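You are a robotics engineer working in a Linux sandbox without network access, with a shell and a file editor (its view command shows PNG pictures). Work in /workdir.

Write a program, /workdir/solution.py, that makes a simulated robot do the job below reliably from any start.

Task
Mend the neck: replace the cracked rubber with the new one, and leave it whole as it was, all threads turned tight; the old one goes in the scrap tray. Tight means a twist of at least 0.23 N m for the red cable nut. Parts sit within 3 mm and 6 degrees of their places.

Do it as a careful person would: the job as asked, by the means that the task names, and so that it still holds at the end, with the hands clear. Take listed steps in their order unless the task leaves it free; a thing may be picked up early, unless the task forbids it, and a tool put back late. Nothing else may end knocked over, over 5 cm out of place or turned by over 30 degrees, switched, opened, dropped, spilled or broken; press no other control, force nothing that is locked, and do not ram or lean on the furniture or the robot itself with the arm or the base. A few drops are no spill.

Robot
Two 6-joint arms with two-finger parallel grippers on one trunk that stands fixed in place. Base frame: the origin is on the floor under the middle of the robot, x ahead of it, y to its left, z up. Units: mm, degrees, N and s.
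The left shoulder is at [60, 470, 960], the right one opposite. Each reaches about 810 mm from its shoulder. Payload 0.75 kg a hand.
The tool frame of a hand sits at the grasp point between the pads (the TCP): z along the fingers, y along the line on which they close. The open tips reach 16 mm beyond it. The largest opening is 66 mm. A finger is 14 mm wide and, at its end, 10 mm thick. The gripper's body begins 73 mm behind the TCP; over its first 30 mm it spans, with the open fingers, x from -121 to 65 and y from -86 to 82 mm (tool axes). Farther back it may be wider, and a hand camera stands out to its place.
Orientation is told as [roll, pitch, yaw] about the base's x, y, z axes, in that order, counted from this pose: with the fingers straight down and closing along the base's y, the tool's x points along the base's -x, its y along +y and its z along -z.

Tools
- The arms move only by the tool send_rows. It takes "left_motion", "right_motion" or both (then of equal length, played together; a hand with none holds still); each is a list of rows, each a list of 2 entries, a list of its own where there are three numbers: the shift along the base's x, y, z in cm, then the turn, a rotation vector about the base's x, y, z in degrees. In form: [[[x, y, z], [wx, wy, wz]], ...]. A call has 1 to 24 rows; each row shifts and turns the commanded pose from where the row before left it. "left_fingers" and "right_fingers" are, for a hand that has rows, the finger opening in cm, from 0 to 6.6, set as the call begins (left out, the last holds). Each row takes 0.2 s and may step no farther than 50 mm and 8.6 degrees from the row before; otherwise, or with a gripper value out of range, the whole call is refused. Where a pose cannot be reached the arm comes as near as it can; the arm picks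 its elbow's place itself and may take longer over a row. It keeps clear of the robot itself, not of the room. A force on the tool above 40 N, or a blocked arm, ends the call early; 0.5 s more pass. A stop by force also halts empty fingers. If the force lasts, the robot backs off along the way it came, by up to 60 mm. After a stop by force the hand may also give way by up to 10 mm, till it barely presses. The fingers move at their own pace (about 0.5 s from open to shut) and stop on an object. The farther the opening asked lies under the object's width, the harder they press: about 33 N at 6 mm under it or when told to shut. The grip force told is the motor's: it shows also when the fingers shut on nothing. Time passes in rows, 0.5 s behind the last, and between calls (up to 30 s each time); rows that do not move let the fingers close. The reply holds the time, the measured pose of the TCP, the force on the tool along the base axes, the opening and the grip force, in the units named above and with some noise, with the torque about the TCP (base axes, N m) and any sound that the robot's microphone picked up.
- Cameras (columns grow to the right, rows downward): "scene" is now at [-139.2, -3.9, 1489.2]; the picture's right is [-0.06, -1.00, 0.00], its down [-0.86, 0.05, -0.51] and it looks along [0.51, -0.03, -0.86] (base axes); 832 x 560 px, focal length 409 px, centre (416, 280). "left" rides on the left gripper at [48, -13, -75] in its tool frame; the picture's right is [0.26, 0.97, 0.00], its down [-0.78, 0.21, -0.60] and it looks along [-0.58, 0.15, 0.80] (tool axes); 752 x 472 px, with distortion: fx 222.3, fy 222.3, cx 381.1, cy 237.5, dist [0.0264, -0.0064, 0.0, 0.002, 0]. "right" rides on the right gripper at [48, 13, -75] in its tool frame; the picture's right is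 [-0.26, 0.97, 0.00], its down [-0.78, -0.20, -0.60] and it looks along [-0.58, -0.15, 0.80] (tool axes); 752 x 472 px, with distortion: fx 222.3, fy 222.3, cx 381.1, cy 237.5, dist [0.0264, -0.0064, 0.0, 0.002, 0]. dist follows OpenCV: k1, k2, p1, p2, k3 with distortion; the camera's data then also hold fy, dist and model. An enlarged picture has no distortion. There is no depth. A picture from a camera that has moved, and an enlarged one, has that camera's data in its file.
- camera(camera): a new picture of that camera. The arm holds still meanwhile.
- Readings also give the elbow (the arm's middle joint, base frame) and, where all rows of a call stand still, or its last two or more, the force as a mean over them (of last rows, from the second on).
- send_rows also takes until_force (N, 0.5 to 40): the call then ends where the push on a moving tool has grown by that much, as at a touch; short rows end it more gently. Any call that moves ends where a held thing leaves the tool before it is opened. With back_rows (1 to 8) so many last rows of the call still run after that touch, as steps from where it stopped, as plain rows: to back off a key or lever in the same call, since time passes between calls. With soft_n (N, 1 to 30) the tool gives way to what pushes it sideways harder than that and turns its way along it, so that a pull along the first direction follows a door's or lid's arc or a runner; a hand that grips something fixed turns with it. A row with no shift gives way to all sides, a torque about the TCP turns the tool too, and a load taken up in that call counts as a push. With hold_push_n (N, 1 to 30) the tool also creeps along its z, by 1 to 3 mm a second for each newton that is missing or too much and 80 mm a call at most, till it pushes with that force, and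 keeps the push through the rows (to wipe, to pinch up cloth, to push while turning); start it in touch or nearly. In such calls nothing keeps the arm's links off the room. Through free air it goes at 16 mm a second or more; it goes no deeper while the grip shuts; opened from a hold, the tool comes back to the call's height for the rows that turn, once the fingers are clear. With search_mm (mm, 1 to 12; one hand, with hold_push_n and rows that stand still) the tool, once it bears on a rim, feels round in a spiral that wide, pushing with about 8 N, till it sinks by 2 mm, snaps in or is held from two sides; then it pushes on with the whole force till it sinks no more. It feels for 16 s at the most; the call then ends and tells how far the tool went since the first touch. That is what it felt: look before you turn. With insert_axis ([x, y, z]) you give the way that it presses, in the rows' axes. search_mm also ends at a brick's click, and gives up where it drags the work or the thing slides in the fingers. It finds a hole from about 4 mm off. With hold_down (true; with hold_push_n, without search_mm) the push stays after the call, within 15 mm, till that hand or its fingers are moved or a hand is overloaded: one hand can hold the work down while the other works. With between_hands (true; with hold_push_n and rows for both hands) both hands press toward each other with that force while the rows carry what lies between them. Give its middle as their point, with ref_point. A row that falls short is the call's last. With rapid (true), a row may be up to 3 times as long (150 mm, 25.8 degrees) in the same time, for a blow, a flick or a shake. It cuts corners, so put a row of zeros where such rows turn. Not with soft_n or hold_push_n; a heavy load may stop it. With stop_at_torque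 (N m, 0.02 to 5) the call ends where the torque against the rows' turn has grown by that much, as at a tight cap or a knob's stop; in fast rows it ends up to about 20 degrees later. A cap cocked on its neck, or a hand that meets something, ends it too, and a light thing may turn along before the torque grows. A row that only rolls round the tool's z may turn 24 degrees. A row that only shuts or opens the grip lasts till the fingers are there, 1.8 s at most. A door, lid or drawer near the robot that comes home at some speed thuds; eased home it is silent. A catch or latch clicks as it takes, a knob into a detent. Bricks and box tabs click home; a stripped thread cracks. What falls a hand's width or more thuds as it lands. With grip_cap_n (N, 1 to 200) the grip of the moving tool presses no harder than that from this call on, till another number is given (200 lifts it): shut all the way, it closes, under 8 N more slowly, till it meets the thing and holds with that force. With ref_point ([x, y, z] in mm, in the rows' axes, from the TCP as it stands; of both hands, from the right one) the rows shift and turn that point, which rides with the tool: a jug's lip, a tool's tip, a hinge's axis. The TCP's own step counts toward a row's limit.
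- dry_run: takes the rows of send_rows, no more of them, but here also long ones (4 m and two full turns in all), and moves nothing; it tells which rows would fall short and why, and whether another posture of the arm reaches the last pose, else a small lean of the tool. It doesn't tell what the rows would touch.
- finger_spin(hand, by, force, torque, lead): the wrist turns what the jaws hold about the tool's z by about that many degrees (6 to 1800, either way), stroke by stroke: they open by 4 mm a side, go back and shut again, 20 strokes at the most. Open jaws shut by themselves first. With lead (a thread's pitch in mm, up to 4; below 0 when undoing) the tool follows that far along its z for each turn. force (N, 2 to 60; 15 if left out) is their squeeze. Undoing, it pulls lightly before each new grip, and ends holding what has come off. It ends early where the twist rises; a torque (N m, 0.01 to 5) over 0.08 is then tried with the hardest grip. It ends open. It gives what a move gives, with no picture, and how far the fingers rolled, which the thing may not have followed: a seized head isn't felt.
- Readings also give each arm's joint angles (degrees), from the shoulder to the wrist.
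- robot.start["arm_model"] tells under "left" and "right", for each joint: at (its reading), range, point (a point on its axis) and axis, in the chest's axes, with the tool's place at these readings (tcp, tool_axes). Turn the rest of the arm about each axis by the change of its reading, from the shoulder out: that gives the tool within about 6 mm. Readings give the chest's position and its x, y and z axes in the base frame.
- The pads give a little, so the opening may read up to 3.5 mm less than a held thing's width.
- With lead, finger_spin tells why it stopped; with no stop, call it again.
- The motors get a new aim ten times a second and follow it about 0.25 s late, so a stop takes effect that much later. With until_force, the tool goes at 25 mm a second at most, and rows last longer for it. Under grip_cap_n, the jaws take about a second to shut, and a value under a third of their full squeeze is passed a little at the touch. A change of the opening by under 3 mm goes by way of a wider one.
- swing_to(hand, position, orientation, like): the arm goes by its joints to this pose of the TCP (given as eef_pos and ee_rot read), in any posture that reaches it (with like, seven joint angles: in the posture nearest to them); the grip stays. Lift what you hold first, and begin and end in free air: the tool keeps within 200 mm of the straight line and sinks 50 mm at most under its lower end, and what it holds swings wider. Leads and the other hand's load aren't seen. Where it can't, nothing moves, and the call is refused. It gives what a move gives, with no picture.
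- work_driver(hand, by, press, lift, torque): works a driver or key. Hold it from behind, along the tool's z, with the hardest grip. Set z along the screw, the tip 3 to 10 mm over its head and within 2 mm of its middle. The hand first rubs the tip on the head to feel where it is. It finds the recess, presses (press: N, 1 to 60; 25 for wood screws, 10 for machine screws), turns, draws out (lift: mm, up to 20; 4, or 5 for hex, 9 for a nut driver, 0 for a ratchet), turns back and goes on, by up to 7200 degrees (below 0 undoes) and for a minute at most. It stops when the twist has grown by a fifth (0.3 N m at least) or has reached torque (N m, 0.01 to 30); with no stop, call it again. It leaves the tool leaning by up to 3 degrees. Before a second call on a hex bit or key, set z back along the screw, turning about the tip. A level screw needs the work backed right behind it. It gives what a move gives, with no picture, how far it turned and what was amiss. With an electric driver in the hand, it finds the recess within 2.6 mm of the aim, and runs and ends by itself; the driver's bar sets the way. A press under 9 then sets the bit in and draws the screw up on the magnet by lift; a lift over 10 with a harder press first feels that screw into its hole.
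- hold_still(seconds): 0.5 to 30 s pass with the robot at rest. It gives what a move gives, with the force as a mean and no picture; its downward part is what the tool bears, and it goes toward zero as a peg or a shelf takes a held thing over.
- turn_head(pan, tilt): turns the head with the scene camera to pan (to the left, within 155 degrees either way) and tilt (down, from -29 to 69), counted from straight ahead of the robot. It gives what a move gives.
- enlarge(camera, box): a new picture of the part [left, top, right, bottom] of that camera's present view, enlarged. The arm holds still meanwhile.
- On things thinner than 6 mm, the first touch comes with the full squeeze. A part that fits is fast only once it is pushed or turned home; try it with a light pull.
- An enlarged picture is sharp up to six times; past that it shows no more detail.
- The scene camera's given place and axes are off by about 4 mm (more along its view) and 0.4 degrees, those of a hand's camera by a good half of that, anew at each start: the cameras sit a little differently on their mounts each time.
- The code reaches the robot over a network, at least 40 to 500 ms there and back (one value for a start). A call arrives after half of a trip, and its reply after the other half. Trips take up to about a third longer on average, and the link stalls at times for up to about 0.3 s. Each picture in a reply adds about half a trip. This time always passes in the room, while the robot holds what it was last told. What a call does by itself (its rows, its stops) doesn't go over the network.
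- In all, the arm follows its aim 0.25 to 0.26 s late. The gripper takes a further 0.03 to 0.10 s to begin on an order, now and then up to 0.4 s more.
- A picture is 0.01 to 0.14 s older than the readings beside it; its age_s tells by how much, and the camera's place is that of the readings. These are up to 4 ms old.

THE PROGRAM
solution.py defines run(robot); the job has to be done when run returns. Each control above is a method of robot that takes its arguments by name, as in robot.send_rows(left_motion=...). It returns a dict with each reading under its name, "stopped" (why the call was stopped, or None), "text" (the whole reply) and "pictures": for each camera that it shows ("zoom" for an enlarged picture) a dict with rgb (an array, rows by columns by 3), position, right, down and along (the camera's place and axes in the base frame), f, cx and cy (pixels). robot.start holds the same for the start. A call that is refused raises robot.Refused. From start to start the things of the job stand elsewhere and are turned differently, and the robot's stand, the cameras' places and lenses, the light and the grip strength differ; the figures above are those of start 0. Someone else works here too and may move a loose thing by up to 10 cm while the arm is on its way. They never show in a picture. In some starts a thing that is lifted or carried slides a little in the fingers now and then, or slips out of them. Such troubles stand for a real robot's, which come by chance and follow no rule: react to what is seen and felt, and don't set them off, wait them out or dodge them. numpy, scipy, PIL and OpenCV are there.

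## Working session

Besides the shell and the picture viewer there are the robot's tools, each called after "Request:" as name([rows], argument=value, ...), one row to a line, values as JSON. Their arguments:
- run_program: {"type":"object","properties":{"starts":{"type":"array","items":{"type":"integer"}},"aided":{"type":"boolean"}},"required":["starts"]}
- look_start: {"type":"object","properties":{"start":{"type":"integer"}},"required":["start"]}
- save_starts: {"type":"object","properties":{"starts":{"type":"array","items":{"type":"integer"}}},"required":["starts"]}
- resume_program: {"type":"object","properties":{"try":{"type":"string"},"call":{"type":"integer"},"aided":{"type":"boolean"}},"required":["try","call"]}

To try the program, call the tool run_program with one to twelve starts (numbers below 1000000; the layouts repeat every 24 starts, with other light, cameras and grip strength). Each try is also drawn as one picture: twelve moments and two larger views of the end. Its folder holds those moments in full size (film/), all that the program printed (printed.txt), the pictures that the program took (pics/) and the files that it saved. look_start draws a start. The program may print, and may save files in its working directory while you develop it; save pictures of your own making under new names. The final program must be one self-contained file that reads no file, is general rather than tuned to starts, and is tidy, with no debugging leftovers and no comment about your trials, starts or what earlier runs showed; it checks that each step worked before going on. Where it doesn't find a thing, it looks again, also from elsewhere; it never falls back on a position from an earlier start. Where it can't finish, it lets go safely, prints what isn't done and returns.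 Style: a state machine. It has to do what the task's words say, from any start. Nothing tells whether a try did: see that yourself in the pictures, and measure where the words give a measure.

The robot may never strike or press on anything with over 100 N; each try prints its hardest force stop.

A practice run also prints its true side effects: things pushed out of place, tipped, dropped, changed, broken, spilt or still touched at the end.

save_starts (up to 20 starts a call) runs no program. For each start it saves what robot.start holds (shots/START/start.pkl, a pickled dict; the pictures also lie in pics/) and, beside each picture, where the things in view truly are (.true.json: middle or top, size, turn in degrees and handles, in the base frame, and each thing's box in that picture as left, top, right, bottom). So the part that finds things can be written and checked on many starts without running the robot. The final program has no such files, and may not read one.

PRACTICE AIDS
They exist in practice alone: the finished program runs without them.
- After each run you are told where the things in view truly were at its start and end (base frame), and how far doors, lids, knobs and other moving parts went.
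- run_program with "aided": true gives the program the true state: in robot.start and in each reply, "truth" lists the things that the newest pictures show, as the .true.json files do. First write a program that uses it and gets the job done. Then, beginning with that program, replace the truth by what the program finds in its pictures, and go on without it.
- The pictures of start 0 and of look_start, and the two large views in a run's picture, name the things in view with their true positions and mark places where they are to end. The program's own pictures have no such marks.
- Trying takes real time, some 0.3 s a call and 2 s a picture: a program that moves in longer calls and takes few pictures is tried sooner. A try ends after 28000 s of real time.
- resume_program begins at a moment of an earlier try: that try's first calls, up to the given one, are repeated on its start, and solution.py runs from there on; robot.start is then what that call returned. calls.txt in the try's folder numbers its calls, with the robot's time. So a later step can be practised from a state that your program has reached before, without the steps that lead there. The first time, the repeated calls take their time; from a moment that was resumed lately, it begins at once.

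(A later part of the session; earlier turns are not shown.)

```bash
cd /workdir && cat src/p2.py
```

```text
# ---------------------------------------------------------------- seeing

TONE_AXES = unit(np.array([[1.0, 1, 1], [1, -1, 0], [1, 1, -2]])) * [[0.4], [1], [1]]


def tone(rgb):
    """Log brightness and two log hues: a step in these is the same in any light."""
    return np.log(np.asarray(rgb, np.float32) + 25) @ TONE_AXES.T.astype(np.float32)


TONES = {name: tone(colour[0]) for name, colour in COLOURS.items()}
HIDDEN = len(COLOURS)
PIXELS_PER_MM = 2.8
COLLAR_POINTS = 24


def alike(colour):
    """The colours that a surface of this one may show."""
    return dict(metal=('metal', 'white'), white=('metal', 'white'), plate=('plate', 'black')).get(colour, (colour,))


def balanced(image):
    """The image in the light in which the mat has its usual colour."""
    few = image[::4, ::4].reshape(-1, 3)
    red, green, blue = np.log(few + 1).T
    mat = few[(np.abs(green - (red + blue) / 2 - 0.17) < 0.09) & (np.abs(red - blue) < 0.36) & (few[:, 1] > 50)]
    if len(mat) < 0.02 * len(few):
        return image
    return image * (COLOURS['mat'][0] / np.median(mat, 0)).astype(np.float32)


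def colour_labels(image):
    tones = tone(image)
    return np.argmin([(((tones - TONES[name]) / np.float32([light, hue, hue])) ** 2).sum(2)
                      for name, (_, light, hue) in COLOURS.items()], 0).astype(np.uint8)


class View:
    """A picture without distortion, with its camera's place."""

    def __init__(self, picture):
        self.eye = np.array(picture['position'], float)
        self.axes = Rotation.from_matrix([picture['right'], picture['down'], picture['along']]).as_matrix()
        self.focal = picture['f']
        self.centre = np.array([picture['cx'], picture['cy']]) - 0.5
        self.image = balanced(cv2.GaussianBlur(np.asarray(picture['rgb'], np.float32), (0, 0), 0.7))
        self.labels = np.pad(colour_labels(self.image)[5:-5, 5:-5], 5, constant_values=HIDDEN)

    def placed(self, eye, axes):
        view = copy.copy(self)
        view.eye, view.axes = eye, axes
        return view

    def pixel(self, points):
        local = (np.asarray(points, float) - self.eye) @ self.axes.T
        return self.centre + self.focal * local[..., :2] / np.maximum(local[..., 2:], 1.0)

    def ray(self, pixels):
        slope = (np.asarray(pixels, float) - self.centre) / self.focal
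        return unit(np.concatenate([slope, np.ones_like(slope[..., :1])], -1) @ self.axes)

    def at_height(self, pixels, height):
        ray = self.ray(pixels)
        return self.eye + ray * (height - self.eye[2]) / ray[..., 2:]

    def colours(self, pixels):
        grid = pixels.astype(np.float32).reshape(len(pixels), -1, 2)
        found = cv2.remap(self.image, grid, None, cv2.INTER_LINEAR, borderMode=cv2.BORDER_REPLICATE)
        return found.reshape(*pixels.shape[:-1], 3)

    def label(self, pixels):
        index = np.clip(np.rint(pixels), 0, np.array(self.labels.shape[::-1]) - 1).astype(int)
        return self.labels[index[..., 1], index[..., 0]]

    def share(self, points, colour):
        """Which share of the points along the last but one axis shows that colour, of those in sight."""
        labels = self.label(self.pixel(points))
        wanted = [list(COLOURS).index(name) for name in alike(colour)]
        return np.isin(labels, wanted).sum(-1) / np.maximum((labels != HIDDEN).sum(-1), 0.5 * labels.shape[-1])

    def in_sight(self, points):
        return (self.label(self.pixel(points)) != HIDDEN).mean(-1)

    def box_round(self, point):
        """The part of a whole view that, enlarged, shows a place as large as the fits want it."""
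        size = np.array(self.labels.shape[::-1])
        half = size / 2 / np.clip(PIXELS_PER_MM * ((point - self.eye) @ self.axes[2]) / self.focal, 1.2, 6)
        centre = np.clip(self.pixel(point), half, size - half)
        return np.r_[centre - half, centre + half].astype(int)

    def without(self, corners, margin=5):
        """The view with the outline of a convex body left out."""
        view = copy.copy(self)
        view.labels = self.labels.copy()
        hull = cv2.convexHull(np.rint(self.pixel(corners)).astype(np.int32))
        cv2.fillConvexPoly(view.labels, hull, HIDDEN)
        cv2.polylines(view.labels, [hull], True, HIDDEN, 2 * margin)
        return view

    def without_solids(self, solids, margin=3):
        view = self
        for solid in solids:
            view = view.without(silhouette(self.eye, solid, 24)[0], margin)
        return view


def segment(a, b, outward, count):
    """Points on a straight edge, with its direction and the way out of the body."""
    share = (np.arange(count)[:, None] + 0.5) / count
    return a + share * (b - a), np.tile(unit(b - a), (count, 1)), np.tile(outward, (count, 1))


def silhouette(eye, solid, count=72):
    """Points on a cylinder's outline as seen from eye, with directions as in segment."""
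    offset = eye - solid.base
    toward = unit(offset - (offset @ solid.axis) * solid.axis + 1e-9)
    across = np.cross(solid.axis, toward)
    distance = offset @ toward
    angle = (np.arange(count)[:, None] + 0.5) * 2 * np.pi / count
    outward = np.cos(angle) * toward + np.sin(angle) * across
    far = distance * np.cos(angle) <= solid.radius
    pieces = [(solid.base + solid.radius * outward + far * solid.height * solid.axis,
               np.cross(solid.axis, outward), outward)]
    if distance > 1.1 * solid.radius:
        graze = np.arccos(solid.radius / distance)
        for side in (1, -1):
            out = np.cos(graze) * toward + side * np.sin(graze) * across
            foot = solid.base + solid.radius * out
            pieces.append(segment(foot, foot + solid.height * solid.axis, out, max(2, int(solid.height / 2.5))))
    return [np.vstack(column) for column in zip(*pieces)]


def ray_depth(eye, rays, solid):
    """How far each ray goes till it meets the cylinder."""
    offset = eye - solid.base
    level, climb = offset @ solid.axis, rays @ solid.axis + 1e-12
    offset, flat = offset - level * solid.axis, rays - climb[:, None] * solid.axis
    a, b = (flat * flat).sum(1) + 1e-12, flat @ offset
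    spread = b * b - a * (offset @ offset - solid.radius ** 2)
    root = np.sqrt(np.maximum(spread, 0))
    caps = np.sort([-level / climb, (solid.height - level) / climb], 0)
    enter, leave = np.maximum((-b - root) / a, caps[0]), np.minimum((-b + root) / a, caps[1])
    return np.where((spread > 0) & (leave > enter) & (enter > 0), enter, np.inf)


Edges = namedtuple('Edges', 'points pixels normals steps')


def edges_of(view, groups, solids=(), fixture=None):
    """The visible points of some outlines, and the step in tone that each should show."""
    points, along, outward = (np.vstack([group[k] for group in groups]) for k in range(3))
    inside = np.concatenate([[group[3]] * len(group[0]) for group in groups])
    pixels = view.pixel(points)
    tangent = unit(view.pixel(points + 0.1 * along) - pixels + 1e-12)
    normals = tangent[:, ::-1] * [-1, 1]
    normals *= np.sign(((view.pixel(points + 0.1 * outward) - pixels) * normals).sum(1))[:, None]
    distance = np.linalg.norm(points - view.eye, axis=1)
    names = np.array([solid.colour for solid in solids] + ['plate', 'mat'])
    keep, beyond = view.label(pixels) != HIDDEN, []
    for offset in (1.0, 3.5):
        rays = view.ray(pixels + offset * normals)
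        plate = np.full(len(rays), np.inf)
        if fixture:
            reach = (TABLE + 10 - view.eye[2]) / rays[:, 2]
            plate = np.where(fixture.on_plate(view.eye + reach[:, None] * rays) & (reach > 0), reach, plate)
        depths = np.array([ray_depth(view.eye, rays, s) for s in solids] + [plate, np.full(len(rays), 1e4)])
        keep &= depths.min(0) > distance - 3
        beyond.append(names[depths.argmin(0)])
    keep &= (beyond[0] == beyond[1]) & (beyond[0] != inside)
    steps = np.array([TONES[b] - TONES[a] for a, b in zip(inside[keep], beyond[0][keep])]).reshape(-1, 3)
    return Edges(points[keep], pixels[keep], normals[keep], steps)


def find_edges(view, edges, reach):
    """Seek each expected edge along its normal; gives the pixels found and how well they match."""
    pace = 0.5 if reach < 8 else 1.0
    half = int(2 / pace)
    offsets = pace * np.arange(-int(reach / pace) - half - 2, int(reach / pace) + half + 3)
    lines = edges.pixels[:, None] + offsets[:, None] * edges.normals[:, None]
    sideways = (edges.normals[:, ::-1] * [-1.5, 1.5])[:, None]
    profile = sum(view.colours(lines + k * sideways) for k in (-1, 0, 1)) / 3
    tones = tone(profile)
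    step = tones[:, 2 * half:] - tones[:, :-2 * half]
    size = (step * unit(edges.steps)[:, None]).sum(2)
    alike = np.clip(size / (np.linalg.norm(step, axis=2) + 1e-6), 0, 1) ** 2
    alike *= np.clip(2 * size / np.linalg.norm(edges.steps, axis=1)[:, None], 0, 1)
    slope = np.linalg.norm(profile[:, 2:] - profile[:, :-2], axis=2)[:, half - 1:-half + 1] / (2 * pace)
    before, here, after = slope[:, :-2], slope[:, 1:-1], slope[:, 2:]
    match = ((here >= after) & (here > before)) * alike[:, 1:-1] * np.minimum(here / 5, 1)
    offsets = offsets[half + 1:-half - 1]
    best = np.arange(len(match)), (match * np.exp(-0.72 * (offsets / reach) ** 2)).argmax(1)
    bend = np.minimum(before[best] - 2 * here[best] + after[best], -1e-6)
    shift = offsets[best[1]] + pace * np.clip(0.5 * (before[best] - after[best]) / bend, -1, 1)
    return edges.pixels + shift[:, None] * edges.normals, np.where(match[best] > 0.2, match[best], 0)


def register(view, outline, pivot, spread, reaches):
    """Move the camera about pivot till the outline lies on the picture's edges.

    spread tells how far it may be off, in mm and degrees along and about the axes.
    Gives the view as moved and the share of the outline that is confirmed.
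    """
    prior = np.diag(np.r_[spread[:3], np.radians(spread[3:])] ** -2.0)
    change, moved, share = np.zeros(6), view, 0.0
    for reach in reaches:
        edges = outline(moved)
        if len(edges.points) < 15:
            return moved, 0.0
        found, match = find_edges(moved, edges, reach)
        scale = max(reach / 3, 0.7)
        for _ in range(3):
            miss = ((moved.pixel(edges.points) - found) * edges.normals).sum(1)
            local = (edges.points - moved.eye) @ moved.axes.T
            slant = -(edges.normals * local[:, :2]).sum(1) / local[:, 2]
            pull = np.c_[edges.normals, slant] * moved.focal / local[:, 2:] @ moved.axes
            jacobian = -np.c_[pull, np.cross(edges.points - pivot - change[:3], pull)]
            weight = match / (1 + (miss / scale) ** 2) ** 2 / scale ** 2
            change -= np.linalg.solve(jacobian.T @ (jacobian * weight[:, None]) + prior,
                                      jacobian.T @ (weight * miss) + prior @ change)
            swing = turn(change[3:])
            moved = view.placed(pivot + change[:3] + swing @ (view.eye - pivot), view.axes @ swing.T)
        share = float(np.mean((match > 0) & (np.abs(miss) < 1.2)))
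    return moved, share


def fixture_outline(fixture):
    solids = fixture.solids()

    def outline(view):
        groups = [(*silhouette(view.eye, s), s.colour) for s in solids if s.radius > ROD_RADIUS]
        return edges_of(view, groups + fixture.plate_edges(view.eye), solids, fixture)
    return outline


def fit_part(view, part, middle, spread, reaches, fixture):
    """The true middle of an upright part that should be there, and the share of its outline that is confirmed."""
    solids = solids_of(part, middle)
    scene = solids + fixture.solids()

    def outline(moved):
        return edges_of(moved, [(*silhouette(moved.eye, s), s.colour) for s in solids], scene, fixture)
    moved, share = register(view, outline, middle, spread, reaches)
    return view.eye + view.axes.T @ moved.axes @ (middle - moved.eye), share


def arcs(*spans):
    """Points and directions on arcs round z, each given by radius, height, first and last angle, and count."""
    r, z, angle = np.vstack([[(r, z, a) for a in np.radians(np.linspace(*span))] for r, z, *span in spans]).T
    outward = np.c_[np.cos(angle), np.sin(angle), 0 * angle]
    return r[:, None] * outward + z[:, None] * UP, np.cross(UP, outward)


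def rims(part, collar_up=False, mouth_points=16):
    """The round edges that show from above and from +x, about the middle of the part's widest piece."""
    radius, half = part.radius, part.height - middle_height(part)
    top, mouth = (half + NUT_COLLAR - 0.5, COLLAR_MOUTH) if collar_up else (half, part.mouth)
    spans = [(radius, part.chamfer - half, -65, 65, 26), (radius, half - 0.8, -75, 75, 16),
             (radius - 0.8, half, -75, 75, 16), (radius, half - part.chamfer, 80, 280, 40),
             (mouth, top, 0, 340, mouth_points), (BORE, top - mouth + BORE, 80, 280, mouth_points - 2)]
    return arcs(*spans, *[(COLLAR_RADIUS, top, 0, 345, COLLAR_POINTS)] * collar_up)


def edge_strength(view, blur):
    """A function that rates closed lines by the contrast across them, whatever the colours."""
    image = cv2.GaussianBlur(100 * np.log(view.image + 25), (0, 0), blur)
    dx, dy = (cv2.Sobel(image, cv2.CV_32F, k, 1 - k, ksize=1) * max(blur, 1) / 2 for k in (1, 0))
    tensor = np.dstack([(dx * dx).mean(2), (dx * dy).mean(2), (dy * dy).mean(2)])

    def strength(points, along):
        pixels = view.pixel(points)
        u, v = np.moveaxis(unit(view.pixel(points + 0.1 * along) - pixels), -1, 0)
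        xx, xy, yy = np.moveaxis(cv2.remap(tensor, pixels.astype(np.float32), None, cv2.INTER_LINEAR), -1, 0)
        across = np.maximum(xx * v * v - 2 * xy * u * v + yy * u * u, 0)
        return np.log1p(np.sqrt(across) * (across / (xx + yy + 0.1)) ** 2).mean(1)
    return strength


def combinations(*values):
    return np.stack(np.meshgrid(*values), -1).reshape(-1, len(values)).astype(float)


def climb(rate, start, steps, paces=(1, 1, 1, 0.5, 0.5, 0.5, 0.25, 0.25, 0.12)):
    """The best numbers near start, sought in ever shorter steps, and their rating."""
    star = combinations(*[[-1, 0, 1]] * len(start)) * steps
    for pace in paces:
        tries = start + pace * star
        ratings = rate(tries)
        start = tries[ratings.argmax()]
    return start, ratings.max()


def facing_frames(axes, toward):
    """For each axis three rows: the way toward the camera across it, the way to the side, and itself."""
    side = unit(np.cross(axes, toward) + 1e-9)
    return np.stack([np.cross(side, axes), side, axes], 1)


def fit_held(view, part, middle, frame):
    """Middle, axis and edge strength of a part that may have slid and tipped between the pads.

    The z of frame is where its axis should be, and the y is the line on which the fingers close.
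    """
    toward = unit((view.eye - middle) @ frame * [1, 0, 1])
    slides = np.array([np.cross([0, 1, 0], toward), toward, [0, 1, 0]]) @ frame.T
    points, along = rims(part)

    def placed(changes):
        axes = turn(np.radians(changes[:, [4, 3, 3]] * [1, 1, 0]))[:, :, 2] @ frame.T
        return middle + changes[:, :3] @ slides, axes

    def rate(changes):
        middles, axes = placed(changes)
        frames = facing_frames(axes, view.eye - middles)
        doubt = 0.002 * ((changes / [3, 2, 0.4, 8, 1]) ** 2).sum(1)
        return strength(middles[:, None] + points @ frames, along @ frames) - doubt

    tries = combinations(np.arange(-10, 10.1, 0.5), np.arange(-8, 9, 2), [0], np.arange(-36, 37, 3), [0])
    strength = edge_strength(view, 1.6)
    start = tries[rate(tries).argmax()]
    strength = edge_strength(view, 0.5)
    change, rating = climb(rate, start, [0.3, 1, 0.3, 1.5, 0.8])
    (middle,), (axis,) = placed(change[None])
    return middle, axis, rating


Sighting = namedtuple('Sighting', 'rating middle axis')


def fit_loose(view, part, middle, floor, collar_up):
    """The sighting of a part that lies near middle in any way, with that end toward the camera."""
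    radius, half = part.radius, part.height - middle_height(part)
    toward = unit(view.eye - middle)
    slides = facing_frames(toward[None], view.axes[0])[0]
    points, along = rims(part, collar_up, 40 if part is NUT else 16)
    for side in (1, -1):
        wall = segment(np.array([0, side * radius, -half]), np.array([0, side * radius, half]), UP, 6)
        points, along = np.r_[wall[0], points], np.r_[wall[1], along]
    inside, outside = (arcs((radius + by, half + by, 90, 270, 14), (radius + by, -half - by, -90, 90, 14))[0]
                       for by in (-1.8, 2.2))
    if part is NUT:
        inside = np.r_[inside, ring([COLLAR_RADIUS - 2], (half + NUT_COLLAR - 1.5) * (1 if collar_up else -1))]

    def placed(changes):
        return middle + changes[:, :3] @ slides, turn(np.radians(changes[:, 3:]) @ slides[:2]) @ toward

    def rate(changes):
        middles, axes = placed(changes)
        frames = facing_frames(axes, view.eye - middles)
        within, without = (view.share(middles[:, None] + p @ frames, part.colour) for p in (inside, outside))
        rise = axes[:, 2] * (-1 if collar_up else 1)
        aloft = middles[:, 2] - depth_below(part, rise) - floor
        doubt = (np.minimum(aloft, 0) / 20) ** 2 + (np.maximum(aloft, 0) / 60) ** 2
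        doubt += 0.25 * np.minimum(np.abs(np.sin(2 * np.arccos(np.clip(rise, -1, 1)))) / 0.5, 1) ** 2
        doubt += np.maximum(np.linalg.norm(changes[:, 3:], axis=1) - 92, 0)
        return strength(middles[:, None] + points @ frames, along @ frames) + within - without - doubt

    near = np.arange(-4, 5) * radius / 7
    tries = combinations(near, near, [0, 20], *[np.arange(-90, 91, 15)] * 2)
    tries = tries[np.linalg.norm(tries[:, 3:], axis=1) < 95]
    strength = edge_strength(view, 3.0)
    ratings, starts = rate(tries), []
    for _ in range(5):
        start = tries[ratings.argmax()]
        ratings[np.linalg.norm(tries[:, 3:] - start[3:], axis=1) < 40] = -np.inf
        starts.append(climb(rate, start, [1, 1, 5, 5, 5], (1, 1, 1, 1, 0.5))[0])
    strength = edge_strength(view, 0.8)
    change, rating = max((climb(rate, start, [0.5, 0.5, 2, 3, 3]) for start in starts), key=lambda found: found[1])
    (middle,), (axis,) = placed(change[None])
    if collar_up:
        frame = facing_frames(axis[None], view.eye - middle)
        collar_rim, = strength(middle + points[-COLLAR_POINTS:] @ frame, along[-COLLAR_POINTS:] @ frame)
        return Sighting(rating + 0.4 * (collar_rim - 1), middle, -axis)
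    return Sighting(rating, middle, axis)


def ring(radii, height, count=12):
    angle = 2 * np.pi * np.arange(count) / count
    return np.vstack([np.c_[r * np.cos(angle + r), r * np.sin(angle + r), np.full(count, height)] for r in radii])


def grid(centre, half, pace):
    """Places on the floor plan round a centre, shaped to be added to a list of points."""
    steps = pace * np.arange(-int(half / pace), int(half / pace) + 1)
    x, y = np.meshgrid(centre[0] + steps, centre[1] + steps)
    return np.c_[x.ravel(), y.ravel(), np.zeros(x.size)][:, None]


def best_place(score, places):
    """The middle of the best scoring places, and their score."""
    best = score.argmax()
    near = (score >= score[best] - 0.03) & (np.linalg.norm(places[:, 0] - places[best], axis=1) < 15)
    return places[near, 0].mean(0), float(score[best])


def spot_neck(view, centre, half):
    """The whole neck, known by its red nut on the blue plate over the dark base."""
    places = grid(centre, half, 4)
    score = view.share(places + ring((8, 11), seat(10) - 0.5), 'red')
    score *= np.minimum(2 * view.share(places + ring((19, 24), seat(8)), 'blue'), 1)
    score *= 0.5 + np.minimum(view.share(places + ring((42, 52), PLATE_TOP), 'plate'), 0.5)
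    return best_place(score, places)


def plate_yaw(view, origin):
    """How the base plate is turned, from its dark corners and its white label."""
    corners = np.array([[x, y, PLATE_TOP] for x in (-55, 55) for y in (-55, -38, 38, 55)])
    label = np.array([[x, y, PLATE_TOP] for x in (-53, -45) for y in np.linspace(-30, 30, 9)])
    yaws = np.arange(-180, 180, 3)
    turned = np.array([about_z(yaw).T for yaw in yaws])
    score = view.share(origin + corners @ turned, 'plate') + view.share(origin + label @ turned, 'white')
    best = np.exp(1j * np.radians(yaws[score >= score.max() - 0.06]))
    return np.degrees(np.angle(best.mean()))


def top_face(part):
    """Points on the top of a part that rests at the origin."""
    return ring(np.linspace(7.5, part.radius - 2.5, 3), part.height)


def spot_part(view, part, places):
    """How much each place looks like that part lying flat on it with something else round it."""
    inner = view.share(places + top_face(part), part.colour)
    score = np.zeros(len(places))
    likely = inner > 0.3
    if likely.any():
        away = unit((places[likely] - view.eye) * [1, 1, 0])
        rim = ring([part.radius + 5], 0, 24)
        around = places[likely] + rim + ((away * rim).sum(2) > 0)[..., None] * part.height * UP
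        other = 1 - view.share(around, part.colour)
        ground = view.share(around, 'mat') + view.share(around, 'yellow')
        score[likely] = inner[likely] * other * (0.5 + 0.5 * ground)
    return score


def spot_tray(view, centre, half):
    """Middle, turn and score of the yellow tray."""
    places = grid(centre, half, 10)
    places = places[view.share(places + ring((10, 25, 40), 755), 'yellow') > 0.5]
    if not len(places):
        return None, 0.0, 0.0
    places = grid(np.median(places[:, 0], 0), 45, 3)
    side = np.linspace(-0.8, 0.8, 7)
    frame = np.array([[a, b] for s in (-1, 1) for k in side for a, b in ((s, k), (k, s))])
    inner, outer = (np.c_[frame * (TRAY_HALF + by), np.full(len(frame), TRAY_TOP - 1)] for by in (-3, 5))
    found = []
    for yaw in range(0, 180, 6):
        inside, outside = (places + points @ about_z(yaw).T for points in (inner, outer))
        near = ((outside - places) * (view.eye - places)).sum(2, where=[True, True, False]) > 0
        outside[near, 2] = TABLE
        found.append((*best_place(view.share(inside, 'yellow') * (1 - view.share(outside, 'yellow')), places), yaw))
    middle, score, yaw = max(found, key=lambda entry: entry[1])
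    return middle, yaw, score
```

```bash
cd /workdir && cat dev/tt.py dev/lg.sh dev/summ.py; ls; python3 dev/tt.py 021_start30 205 245 rubber | head -80
```

```text
# truth of the part nearest to the hand along calls: dev/tt.py run a b name
import pickle,sys,numpy as np
np.set_printoptions(precision=1,suppress=True)
d=f'/workdir/runs/{sys.argv[1]}'; L=pickle.load(open(d+'/log.pkl','rb')); txt=open(d+'/log.txt').read().splitlines()
rod=np.array([t for t in L[0]['truth'] if t['name']=='neck disc'][0]['centre'])*[1,1,0]
side='left'
for c in range(int(sys.argv[2]),int(sys.argv[3])+1):
    e=L[c]; name,kw=e['call']
    side='left' if 'left_motion' in kw or kw.get('hand')=='left' else 'right' if 'right_motion' in kw or kw.get('hand')=='right' else side
    if side+'_eef_pos' in e:
        p=np.array(e[side+'_eef_pos']); T=[t for t in e.get('truth',[]) if sys.argv[4] in t['name'] and 'centre' in t]
        t=min(T,key=lambda t:np.linalg.norm(t['centre']-p)) if T else None
        print(c,name[:5],len(kw.get(side+'_motion',[])),'hand',p-rod,'op',e[side+'_opening'],'F',np.array(e[side+'_wrist_force']).round(),t and (np.array(t['centre'])-rod),t and t['tilt'])
    for l in txt:
        if l.startswith(f'{c} ') and '==' not in l: print('      ',' '.join(l.split()[2:]).replace('[ ','[')[:120])
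#!/bin/bash
# dev/lg.sh run [from to]
awk -v a=${2:-0} -v b=${3:-99999} '$1>=a && $1<=b' /workdir/runs/$1/log.txt | grep -vE " (==|neck [0-9]|shift|turn|pull|tray|top|survey|nut lean) ?" | sed 's/  */ /g; s/\[ /[/g; s/; the commanded.*//; s/ t[0-9]* / /' | cut -c1-${W:-125}
import pickle,sys,glob,numpy as np
for d in sorted(glob.glob(f'/workdir/runs/{sys.argv[1]}_start*'),key=lambda d:int(d.split('start')[1])):
    L=pickle.load(open(d+'/log.pkl','rb')); txt=open(d+'/log.txt').read().splitlines()
    sv=[l for l in txt if 'survey [' in l][0]; o=np.array([float(x) for x in sv.split('[')[1].split(']')[0].split()])
    turns=[l for l in txt if ' turn ' in l][-2:]
    print(d.split('/')[-1],' | '.join('%s %s'%(l.split()[3],l.split(']')[1].strip()) for l in turns))
    for l in txt:
        if 'Setback' in l or 'bad hold' in l or 'CRASH' in l or 'Not done' in l:
            c=int(l.split()[0]); extra=''
            if 'left the tool' in l:
                e=L[c]; side='left' if 'left_motion' in e['call'][1] else 'right'; extra=np.round(np.array(e[side+'_eef_pos'])-o)
                extra=str(extra)+' '+[m for m in txt if ' pick ' in m and int(m.split()[0])<=c or '== undo' in m][-1].split('[')[0].split('pick')[-1]
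            print('    ',l.replace('; the commanded pose is now the measured one','')[:120],extra)
    last=None
    for i,e in enumerate(L):
        for t in e.get('truth') or []:
            if t['name']=='neck scrap':
                p=np.array(t['top'])
                if last is not None and np.linalg.norm(p-last)>1.9: print('     tray moved at',i,p-last)
                last=p
__pycache__
dev
flat
held
m.png
m2.png
m_scene.png
mk.sh
moves.pkl
neck
pics
runs
shots
solution.py
src
start0
tumble
       tray [518.5 -70. 0. ] 90 0.94
206 send_ 12 hand [  39.4 -141.4  793.1] op 46.6 F [1. 1. 0.] [  38. -143.  781.] 1
207 send_ 8 hand [  40.3 -141.3  764.7] op 46.6 F [-2. -3.  1.] [  39. -142.  753.] 0
208 send_ 1 hand [  40.4 -141.2  764.6] op 55.6 F [-1.  0.  1.] [  39. -142.  752.] 0
209 send_ 16 hand [  40.  -140.3  944.2] op 55.6 F [1. 2. 1.] [  39. -142.  752.] 0
       fetch rubber [474. 292.2 748. ] [0. 0. 57.] left (12, 0) 4.0
210 send_ 18 hand [-228.2 -474.8 1081. ] op 55.6 F [1. 2. 0.] [  39. -142.  752.] 0
211 swing 0 hand [-236.3  320.4 1086.6] op 61.6 F [-0.  1. -0.] [ -3. 219. 748.] 0
212 send_ 15 hand [ -6.9 219.5 940.6] op 61.6 F [-1.  1. -0.] [ -3. 219. 748.] 0
213 send_ 1 hand [ -6.9 219.5 940.7] op 61.6 F [-0.  0.  0.] [ -3. 219. 748.] 0
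214 send_ 10 hand [ -4.6 219.6 813.4] op 61.6 F [-0.  0. -0.] [ -3. 219. 748.] 0
       fit [477.7 291.4 746.5] 1.0
216 send_ 6 hand [ -1.2 220.  779.3] op 61.6 F [-1.  0. -0.] [ 82. 205. 748.] 0
217 send_ 7 hand [ -1.  220.4 759.7] op 61.6 F [-1.  0.  0.] [ 82. 205. 748.] 0
218 send_ 1 hand [ -0.9 220.3 759.8] op 0.0 F [-2. -0.  0.] [ 82. 205. 748.] 0
       pick rubber [4. 0. 10.] 11.88 0.0
       Setback in fetch: the fingers did not get the rubber
219 send_ 1 hand [ -0.7 220.4 759.9] op 62.0 F [-1.  0. -0.] [ 82. 205. 748.] 0
220 send_ 17 hand [ -2.5 218.2 944.2] op 62.0 F [-0. -0. -1.] [ 82. 205. 748.] 0
221 swing 0 hand [ -1.8 218.2 944.4] op 62.0 F [ 1. -1.  0.] [ 82. 205. 748.] 0
222 send_ 12 hand [ -0.5   2.7 947.5] op 62.0 F [-5.  4. -1.] [  0.   0. 805.] 0
223 send_ 1 hand [  0.7   2.3 944.9] op 65.9 F [ 2. -1.  1.] [  0.   0. 805.] 0
       neck 0.66
       shift [0.2 1.1 -1.5] change [1.5 1.1 0.4] offsets [1.2 0. 0. -2.8 0.7 -1.4]
       top rubber [0.1 0.1 1. ] 0.03 0.0
225 send_ 17 hand [-234.6  320.5 1084.5] op 65.9 F [ 1. -0. -0.] [-148.   31.  748.] 0
       tray [518. -72. 0.] 90 1.0
       spot rubber [558. 278. 740.] 0.89
       fit [562.3 279.9 747. ] 0.98
       loose [561.5 279.6 747.9] [0.2 0.2 57. ] [3.42]
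       fetch rubber [562.3 279.9 747. ] [0. 0. 57.] left (12, -45) 5.4
228 swing 0 hand [-234.6  320.7 1084.5] op 65.9 F [ 0. -1.  0.] [-148.   31.  748.] 0
229 send_ 18 hand [ 80.1 205.6 942.4] op 65.9 F [-4.  1. -0.] [ 82. 205. 748.] 0
230 send_ 1 hand [ 81.1 205.4 942.4] op 61.9 F [ 1. -1.  1.] [ 82. 205. 748.] 0
231 send_ 10 hand [ 82.6 207.  810.9] op 61.9 F [-2.  0.  0.] [ 82. 205. 748.] 0
       fit [563.9 278.8 746.4] 0.89
       loose [563.7 279.3 747.1] [0.6 -1.5 57. ] [3.11]
233 send_ 6 hand [ 86.5 205.9 781.6] op 61.9 F [ 0. -0.  1.] [ 82. 205. 748.] 0
234 send_ 4 hand [ 83.7 207.  778.3] op 61.9 F [ 1. -1. -0.] [ 82. 205. 748.] 0
235 send_ 6 hand [ 88.  205.9 768.2] op 61.4 F [-7.  2.  7.] [ 82. 205. 748.] 0
       Setback in fetch: the fingers met something beside the rubber
236 send_ 1 hand [ 88.1 205.9 768.2] op 61.4 F [-6.  1.  6.] [ 82. 205. 748.] 0
237 send_ 17 hand [ 85.8 204.2 937.6] op 61.7 F [ 2. -0. -2.] [ 82. 205. 748.] 0
       fetch rubber [563.9 278.8 746.4] [0. 0. 57.] left (12, -45) 5.4
238 send_ 4 hand [ 85.  204.3 944.2] op 61.7 F [-2. -0. -0.] [ 82. 205. 748.] 0
239 swing 0 hand [ 85.2 204.2 944.2] op 61.7 F [ 2. -1.  2.] [ 82. 205. 748.] 0
240 send_ 4 hand [ 83.2 205.3 937.1] op 61.7 F [ 7. -2.  0.] [ 82. 205. 748.] 0
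241 send_ 1 hand [ 83.3 205.3 937. ] op 61.7 F [ 6. -3.  0.] [ 82. 205. 748.] 0
242 send_ 10 hand [ 86.2 204.6 817.3] op 61.7 F [-3.  1.  1.] [ 82. 205. 748.] 0
       fit [563.7 278.8 746.3] 0.88
244 send_ 6 hand [ 83.4 205.8 781.9] op 61.7 F [-4.  1.  0.] [ 82. 205. 748.] 0
245 send_ 7 hand [ 85.5 206.9 763. ] op 61.6 F [ 1. -0. -0.] [ 82. 205. 748.] 0
```

```bash
cd /workdir && python3 dev/tt.py 021_start31 112 135 rubber | head -60
```

```text
112 send_ 5 hand [-76.7 134.1 758.3] op 55.7 F [1. 3. 3.] [ 28. 122. 748.] 0
113 send_ 1 hand [-76.7 134.  758.2] op 65.9 F [0. 0. 1.] [ 28. 122. 748.] 0
114 send_ 17 hand [-76.5 133.8 941.2] op 65.9 F [3. 4. 1.] [  0.   0. 855.] 0
115 send_ 21 hand [-145.3 -375.1 1082.2] op 65.9 F [ 1. -0.  1.] [  0.   0. 855.] 0
116 swing 0 hand [-141.6  433.9 1079.4] op 66.3 F [-0.  1. -2.] [ 28. 122. 748.] 0
117 send_ 23 hand [  1.7   2.1 938.1] op 66.3 F [-4.  7. -1.] [  0.   0. 855.] 0
118 send_ 1 hand [  2.    2.3 938. ] op 61.9 F [-0.  1. -0.] [  0.   0. 855.] 0
       neck 0.85
       shift [3.9 4. 1.3] change [-0.4 0.3 0.1] offsets [-1.4 -0.1 -0. 4.2 -1.6 -0.9]
       top rubber [0.1 -0.1 -0.2] 0.99 0.89
120 send_ 7 hand [  3.6  -0.3 882.4] op 61.9 F [-4.  6. -1.] [  0.   0. 855.] 0
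121 send_ 7 hand [  3.2  -0.4 860.5] op 61.9 F [-0.  0.  0.] [  0.   0. 855.] 0
122 send_ 4 hand [  3.3  -0.4 859.1] op 61.9 F [-0.  0.  0.] [  0.   0. 855.] 0
123 send_ 1 hand [  3.7  -0.3 859.2] op 55.4 F [ 2. -3.  1.] [  0.  -1. 855.] 0
       pick rubber [3.5 -0. 6.2] 11.85 55.4
       Setback in take_off: the fingers did not get the rubber
124 send_ 1 hand [  3.8  -0.5 859.2] op 61.5 F [ 1. -3.  0.] [  0.  -1. 855.] 0
125 send_ 10 hand [  5.   -0.2 931.8] op 61.5 F [-1.  0. -2.] [  0.  -1. 855.] 0
126 send_ 4 hand [  5.4  -1.1 939.7] op 61.5 F [ 2. -5.  1.] [  0.  -1. 855.] 0
127 send_ 19 hand [-140.6  434.5 1082.4] op 61.5 F [ 0. -1. -1.] [ 28. 122. 748.] 0
128 swing 0 hand [-145.5 -375.2 1082. ] op 65.9 F [ 1. -1. -1.] [  0.  -1. 855.] 0
129 send_ 21 hand [  1.5  -1.4 937.8] op 65.9 F [4. 4. 1.] [  0.  -1. 855.] 0
130 send_ 1 hand [  1.5  -1.5 937.7] op 65.9 F [2. 4. 1.] [  0.  -1. 855.] 0
       neck 0.82
       shift [9.8 0.2 0.5] change [-0.4 1.3 0.6] offsets [0.3 0. -0. 0.2 -0.1 -2.9]
       top rubber [0. 0.1 -0.3] 0.99 0.92
132 send_ 17 hand [-146.3 -374.9 1081.7] op 65.9 F [-1. -0. -0.] [  0.  -1. 855.] 0
133 swing 0 hand [-140.6  434.3 1082.6] op 61.5 F [-0.  0. -0.] [ 28. 122. 748.] 0
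134 send_ 23 hand [  2.4   2.2 931.8] op 61.5 F [ 2. -4.  2.] [  0.  -1. 855.] 0
135 send_ 1 hand [  2.4   2.2 931.6] op 61.5 F [ 3. -4.  1.] [  0.  -1. 855.] 0
```

```bash
cd /workdir && python3 dev/summ.py 021; cat dev/hook.py
```

```text
021_start26 -103.49 -0.2 True | -10.32 -0.07 True
021_start28 -126.09 -0.21 True | -15.97 -0.03 True
     113 t199 Setback in lay_down: stopped in row 8 (left hand): the held thing left the tool [-12. 156. 842.]  head plate 
021_start30 -143.58 -0.19 True | -7.96 -0.09 True
     218 t405 Setback in fetch: the fingers did not get the rubber 
     235 t439 Setback in fetch: the fingers met something beside the rubber 
021_start31 -136.23 -0.23 True | -5.87 -0.18 True
     123 t224 Setback in take_off: the fingers did not get the rubber 
021_start33 -103.21 -0.2 True | -9.93 -0.05 True
     132 t252 Setback in lay_down: stopped in row 12 (left hand): the held thing left the tool [-102. -103.  780.]  rubber 
021_start35 -129.91 -0.16 True | -6.42 -0.21 True
     180 t336 Setback in put_on: the rubber stuck on the rod 
     229 t439 Setback in put_on: the rubber missed the rod 
     235 t454 Setback in put_on: the rubber missed the rod 
     241 t471 Setback in put_on: the rubber missed the rod 
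     tray moved at 158 [1. 2. 0.]
021_start37 -125.38 -0.18 True | -12.69 -0.08 True
     182 t360 Setback in put_on: the rubber stuck on the rod 
021_start38 -129.13 -0.2 True | -16.75 -0.18 True
021_start41 -90.82 -0.19 True | -17.16 -0.24 True
     143 t274 Setback in lay_down: stopped in row 9 (right hand): the held thing left the tool [ 149. -101.  935.]  neck disc 
     244 t494 Setback in put_on: the rubber missed the rod 
     250 t511 Setback in put_on: the rubber missed the rod 
     256 t528 Setback in put_on: the rubber missed the rod 
     tray moved at 143 [  4. -21.   0.]
021_start42 -113.0 -0.18 True | -17.5 -0.14 True
     109 t207 Setback in lay_down: stopped in row 10 (left hand): the held thing left the tool [ 69. 137. 945.]  head plate 
021_start44 -147.28 -0.18 True | -10.29 -0.05 True
021_start46 -107.09 -0.17 True | -12.92 -0.07 True


# ---- dev hook
import sys, pickle, time, traceback
LIMIT = 2200
class _Spy:
    def __init__(s, robot):
        s._r = robot; s.start = robot.start; s.Refused = robot.Refused; s.log = []; s.last = dict(robot.start); s.npic = 0
        s.log.append(s._strip(robot.start, ('start', {})))
    def _strip(s, r, call):
        e = {k: v for k, v in r.items() if k != 'pictures'}
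        e['pics'] = {c: {k: v for k, v in p.items() if k != 'rgb'} for c, p in r.get('pictures', {}).items()}
        e['call'] = call; return e
    def __getattr__(s, name):
        f = getattr(s._r, name)
        def call(**kw):
            if s.last['t'] > LIMIT: raise RuntimeError('time limit')
            r = f(**kw); s.last.update(r); s.log.append(s._strip(r, (name, kw))); return r
        return call
_run = run
SPY = None
class _Out:
    def __init__(s): s.f = open('log.txt', 'w'); s.nl = True
    def write(s, t):
        if s.nl and t.strip(): s.f.write('%d t%.0f ' % (len(SPY.log) - 1, SPY.last['t']))
        s.nl = t.endswith('\n'); s.f.write(t); s.f.flush()
    def flush(s): pass
_reg = register; _nreg = [0]
def register(view, outline, pivot, spread, reaches):
    moved, share = _reg(view, outline, pivot, spread, reaches)
    im = np.clip(view.image, 0, 255).astype(np.uint8)[:, :, ::-1].copy()
    e = outline(moved)
    if len(e.points):
        f, m = find_edges(moved, e, 2)
        for p, q, w in zip(e.pixels, f, m):
            cv2.circle(im, (int(p[0] * 16), int(p[1] * 16)), 16, (0, 255, 0) if w > 0 and np.linalg.norm(p - q) < 1.2 else (255, 0, 255), -1, cv2.LINE_AA, 4)
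    cv2.putText(im, '%.2f' % share, (5, 460), 0, 0.7, (0, 255, 255), 2)
    _nreg[0] += 1
    cv2.imwrite('fit_%04d_%03d.jpg' % (len(SPY.log) - 1, _nreg[0]), im)
    return moved, share
def run(robot):
    global SPY
    np.set_printoptions(precision=1, suppress=True, linewidth=220)
    SPY = _Spy(robot); out = sys.stdout; sys.stdout = _Out()
    try:
        _run(SPY)
    except Exception:
        traceback.print_exc(file=sys.stdout); print('CRASH', file=out)
    finally:
        sys.stdout = out; pickle.dump(SPY.log, open('log.pkl', 'wb'))
        print(''.join(open('log.txt').readlines()[-2:])[-300:])
```

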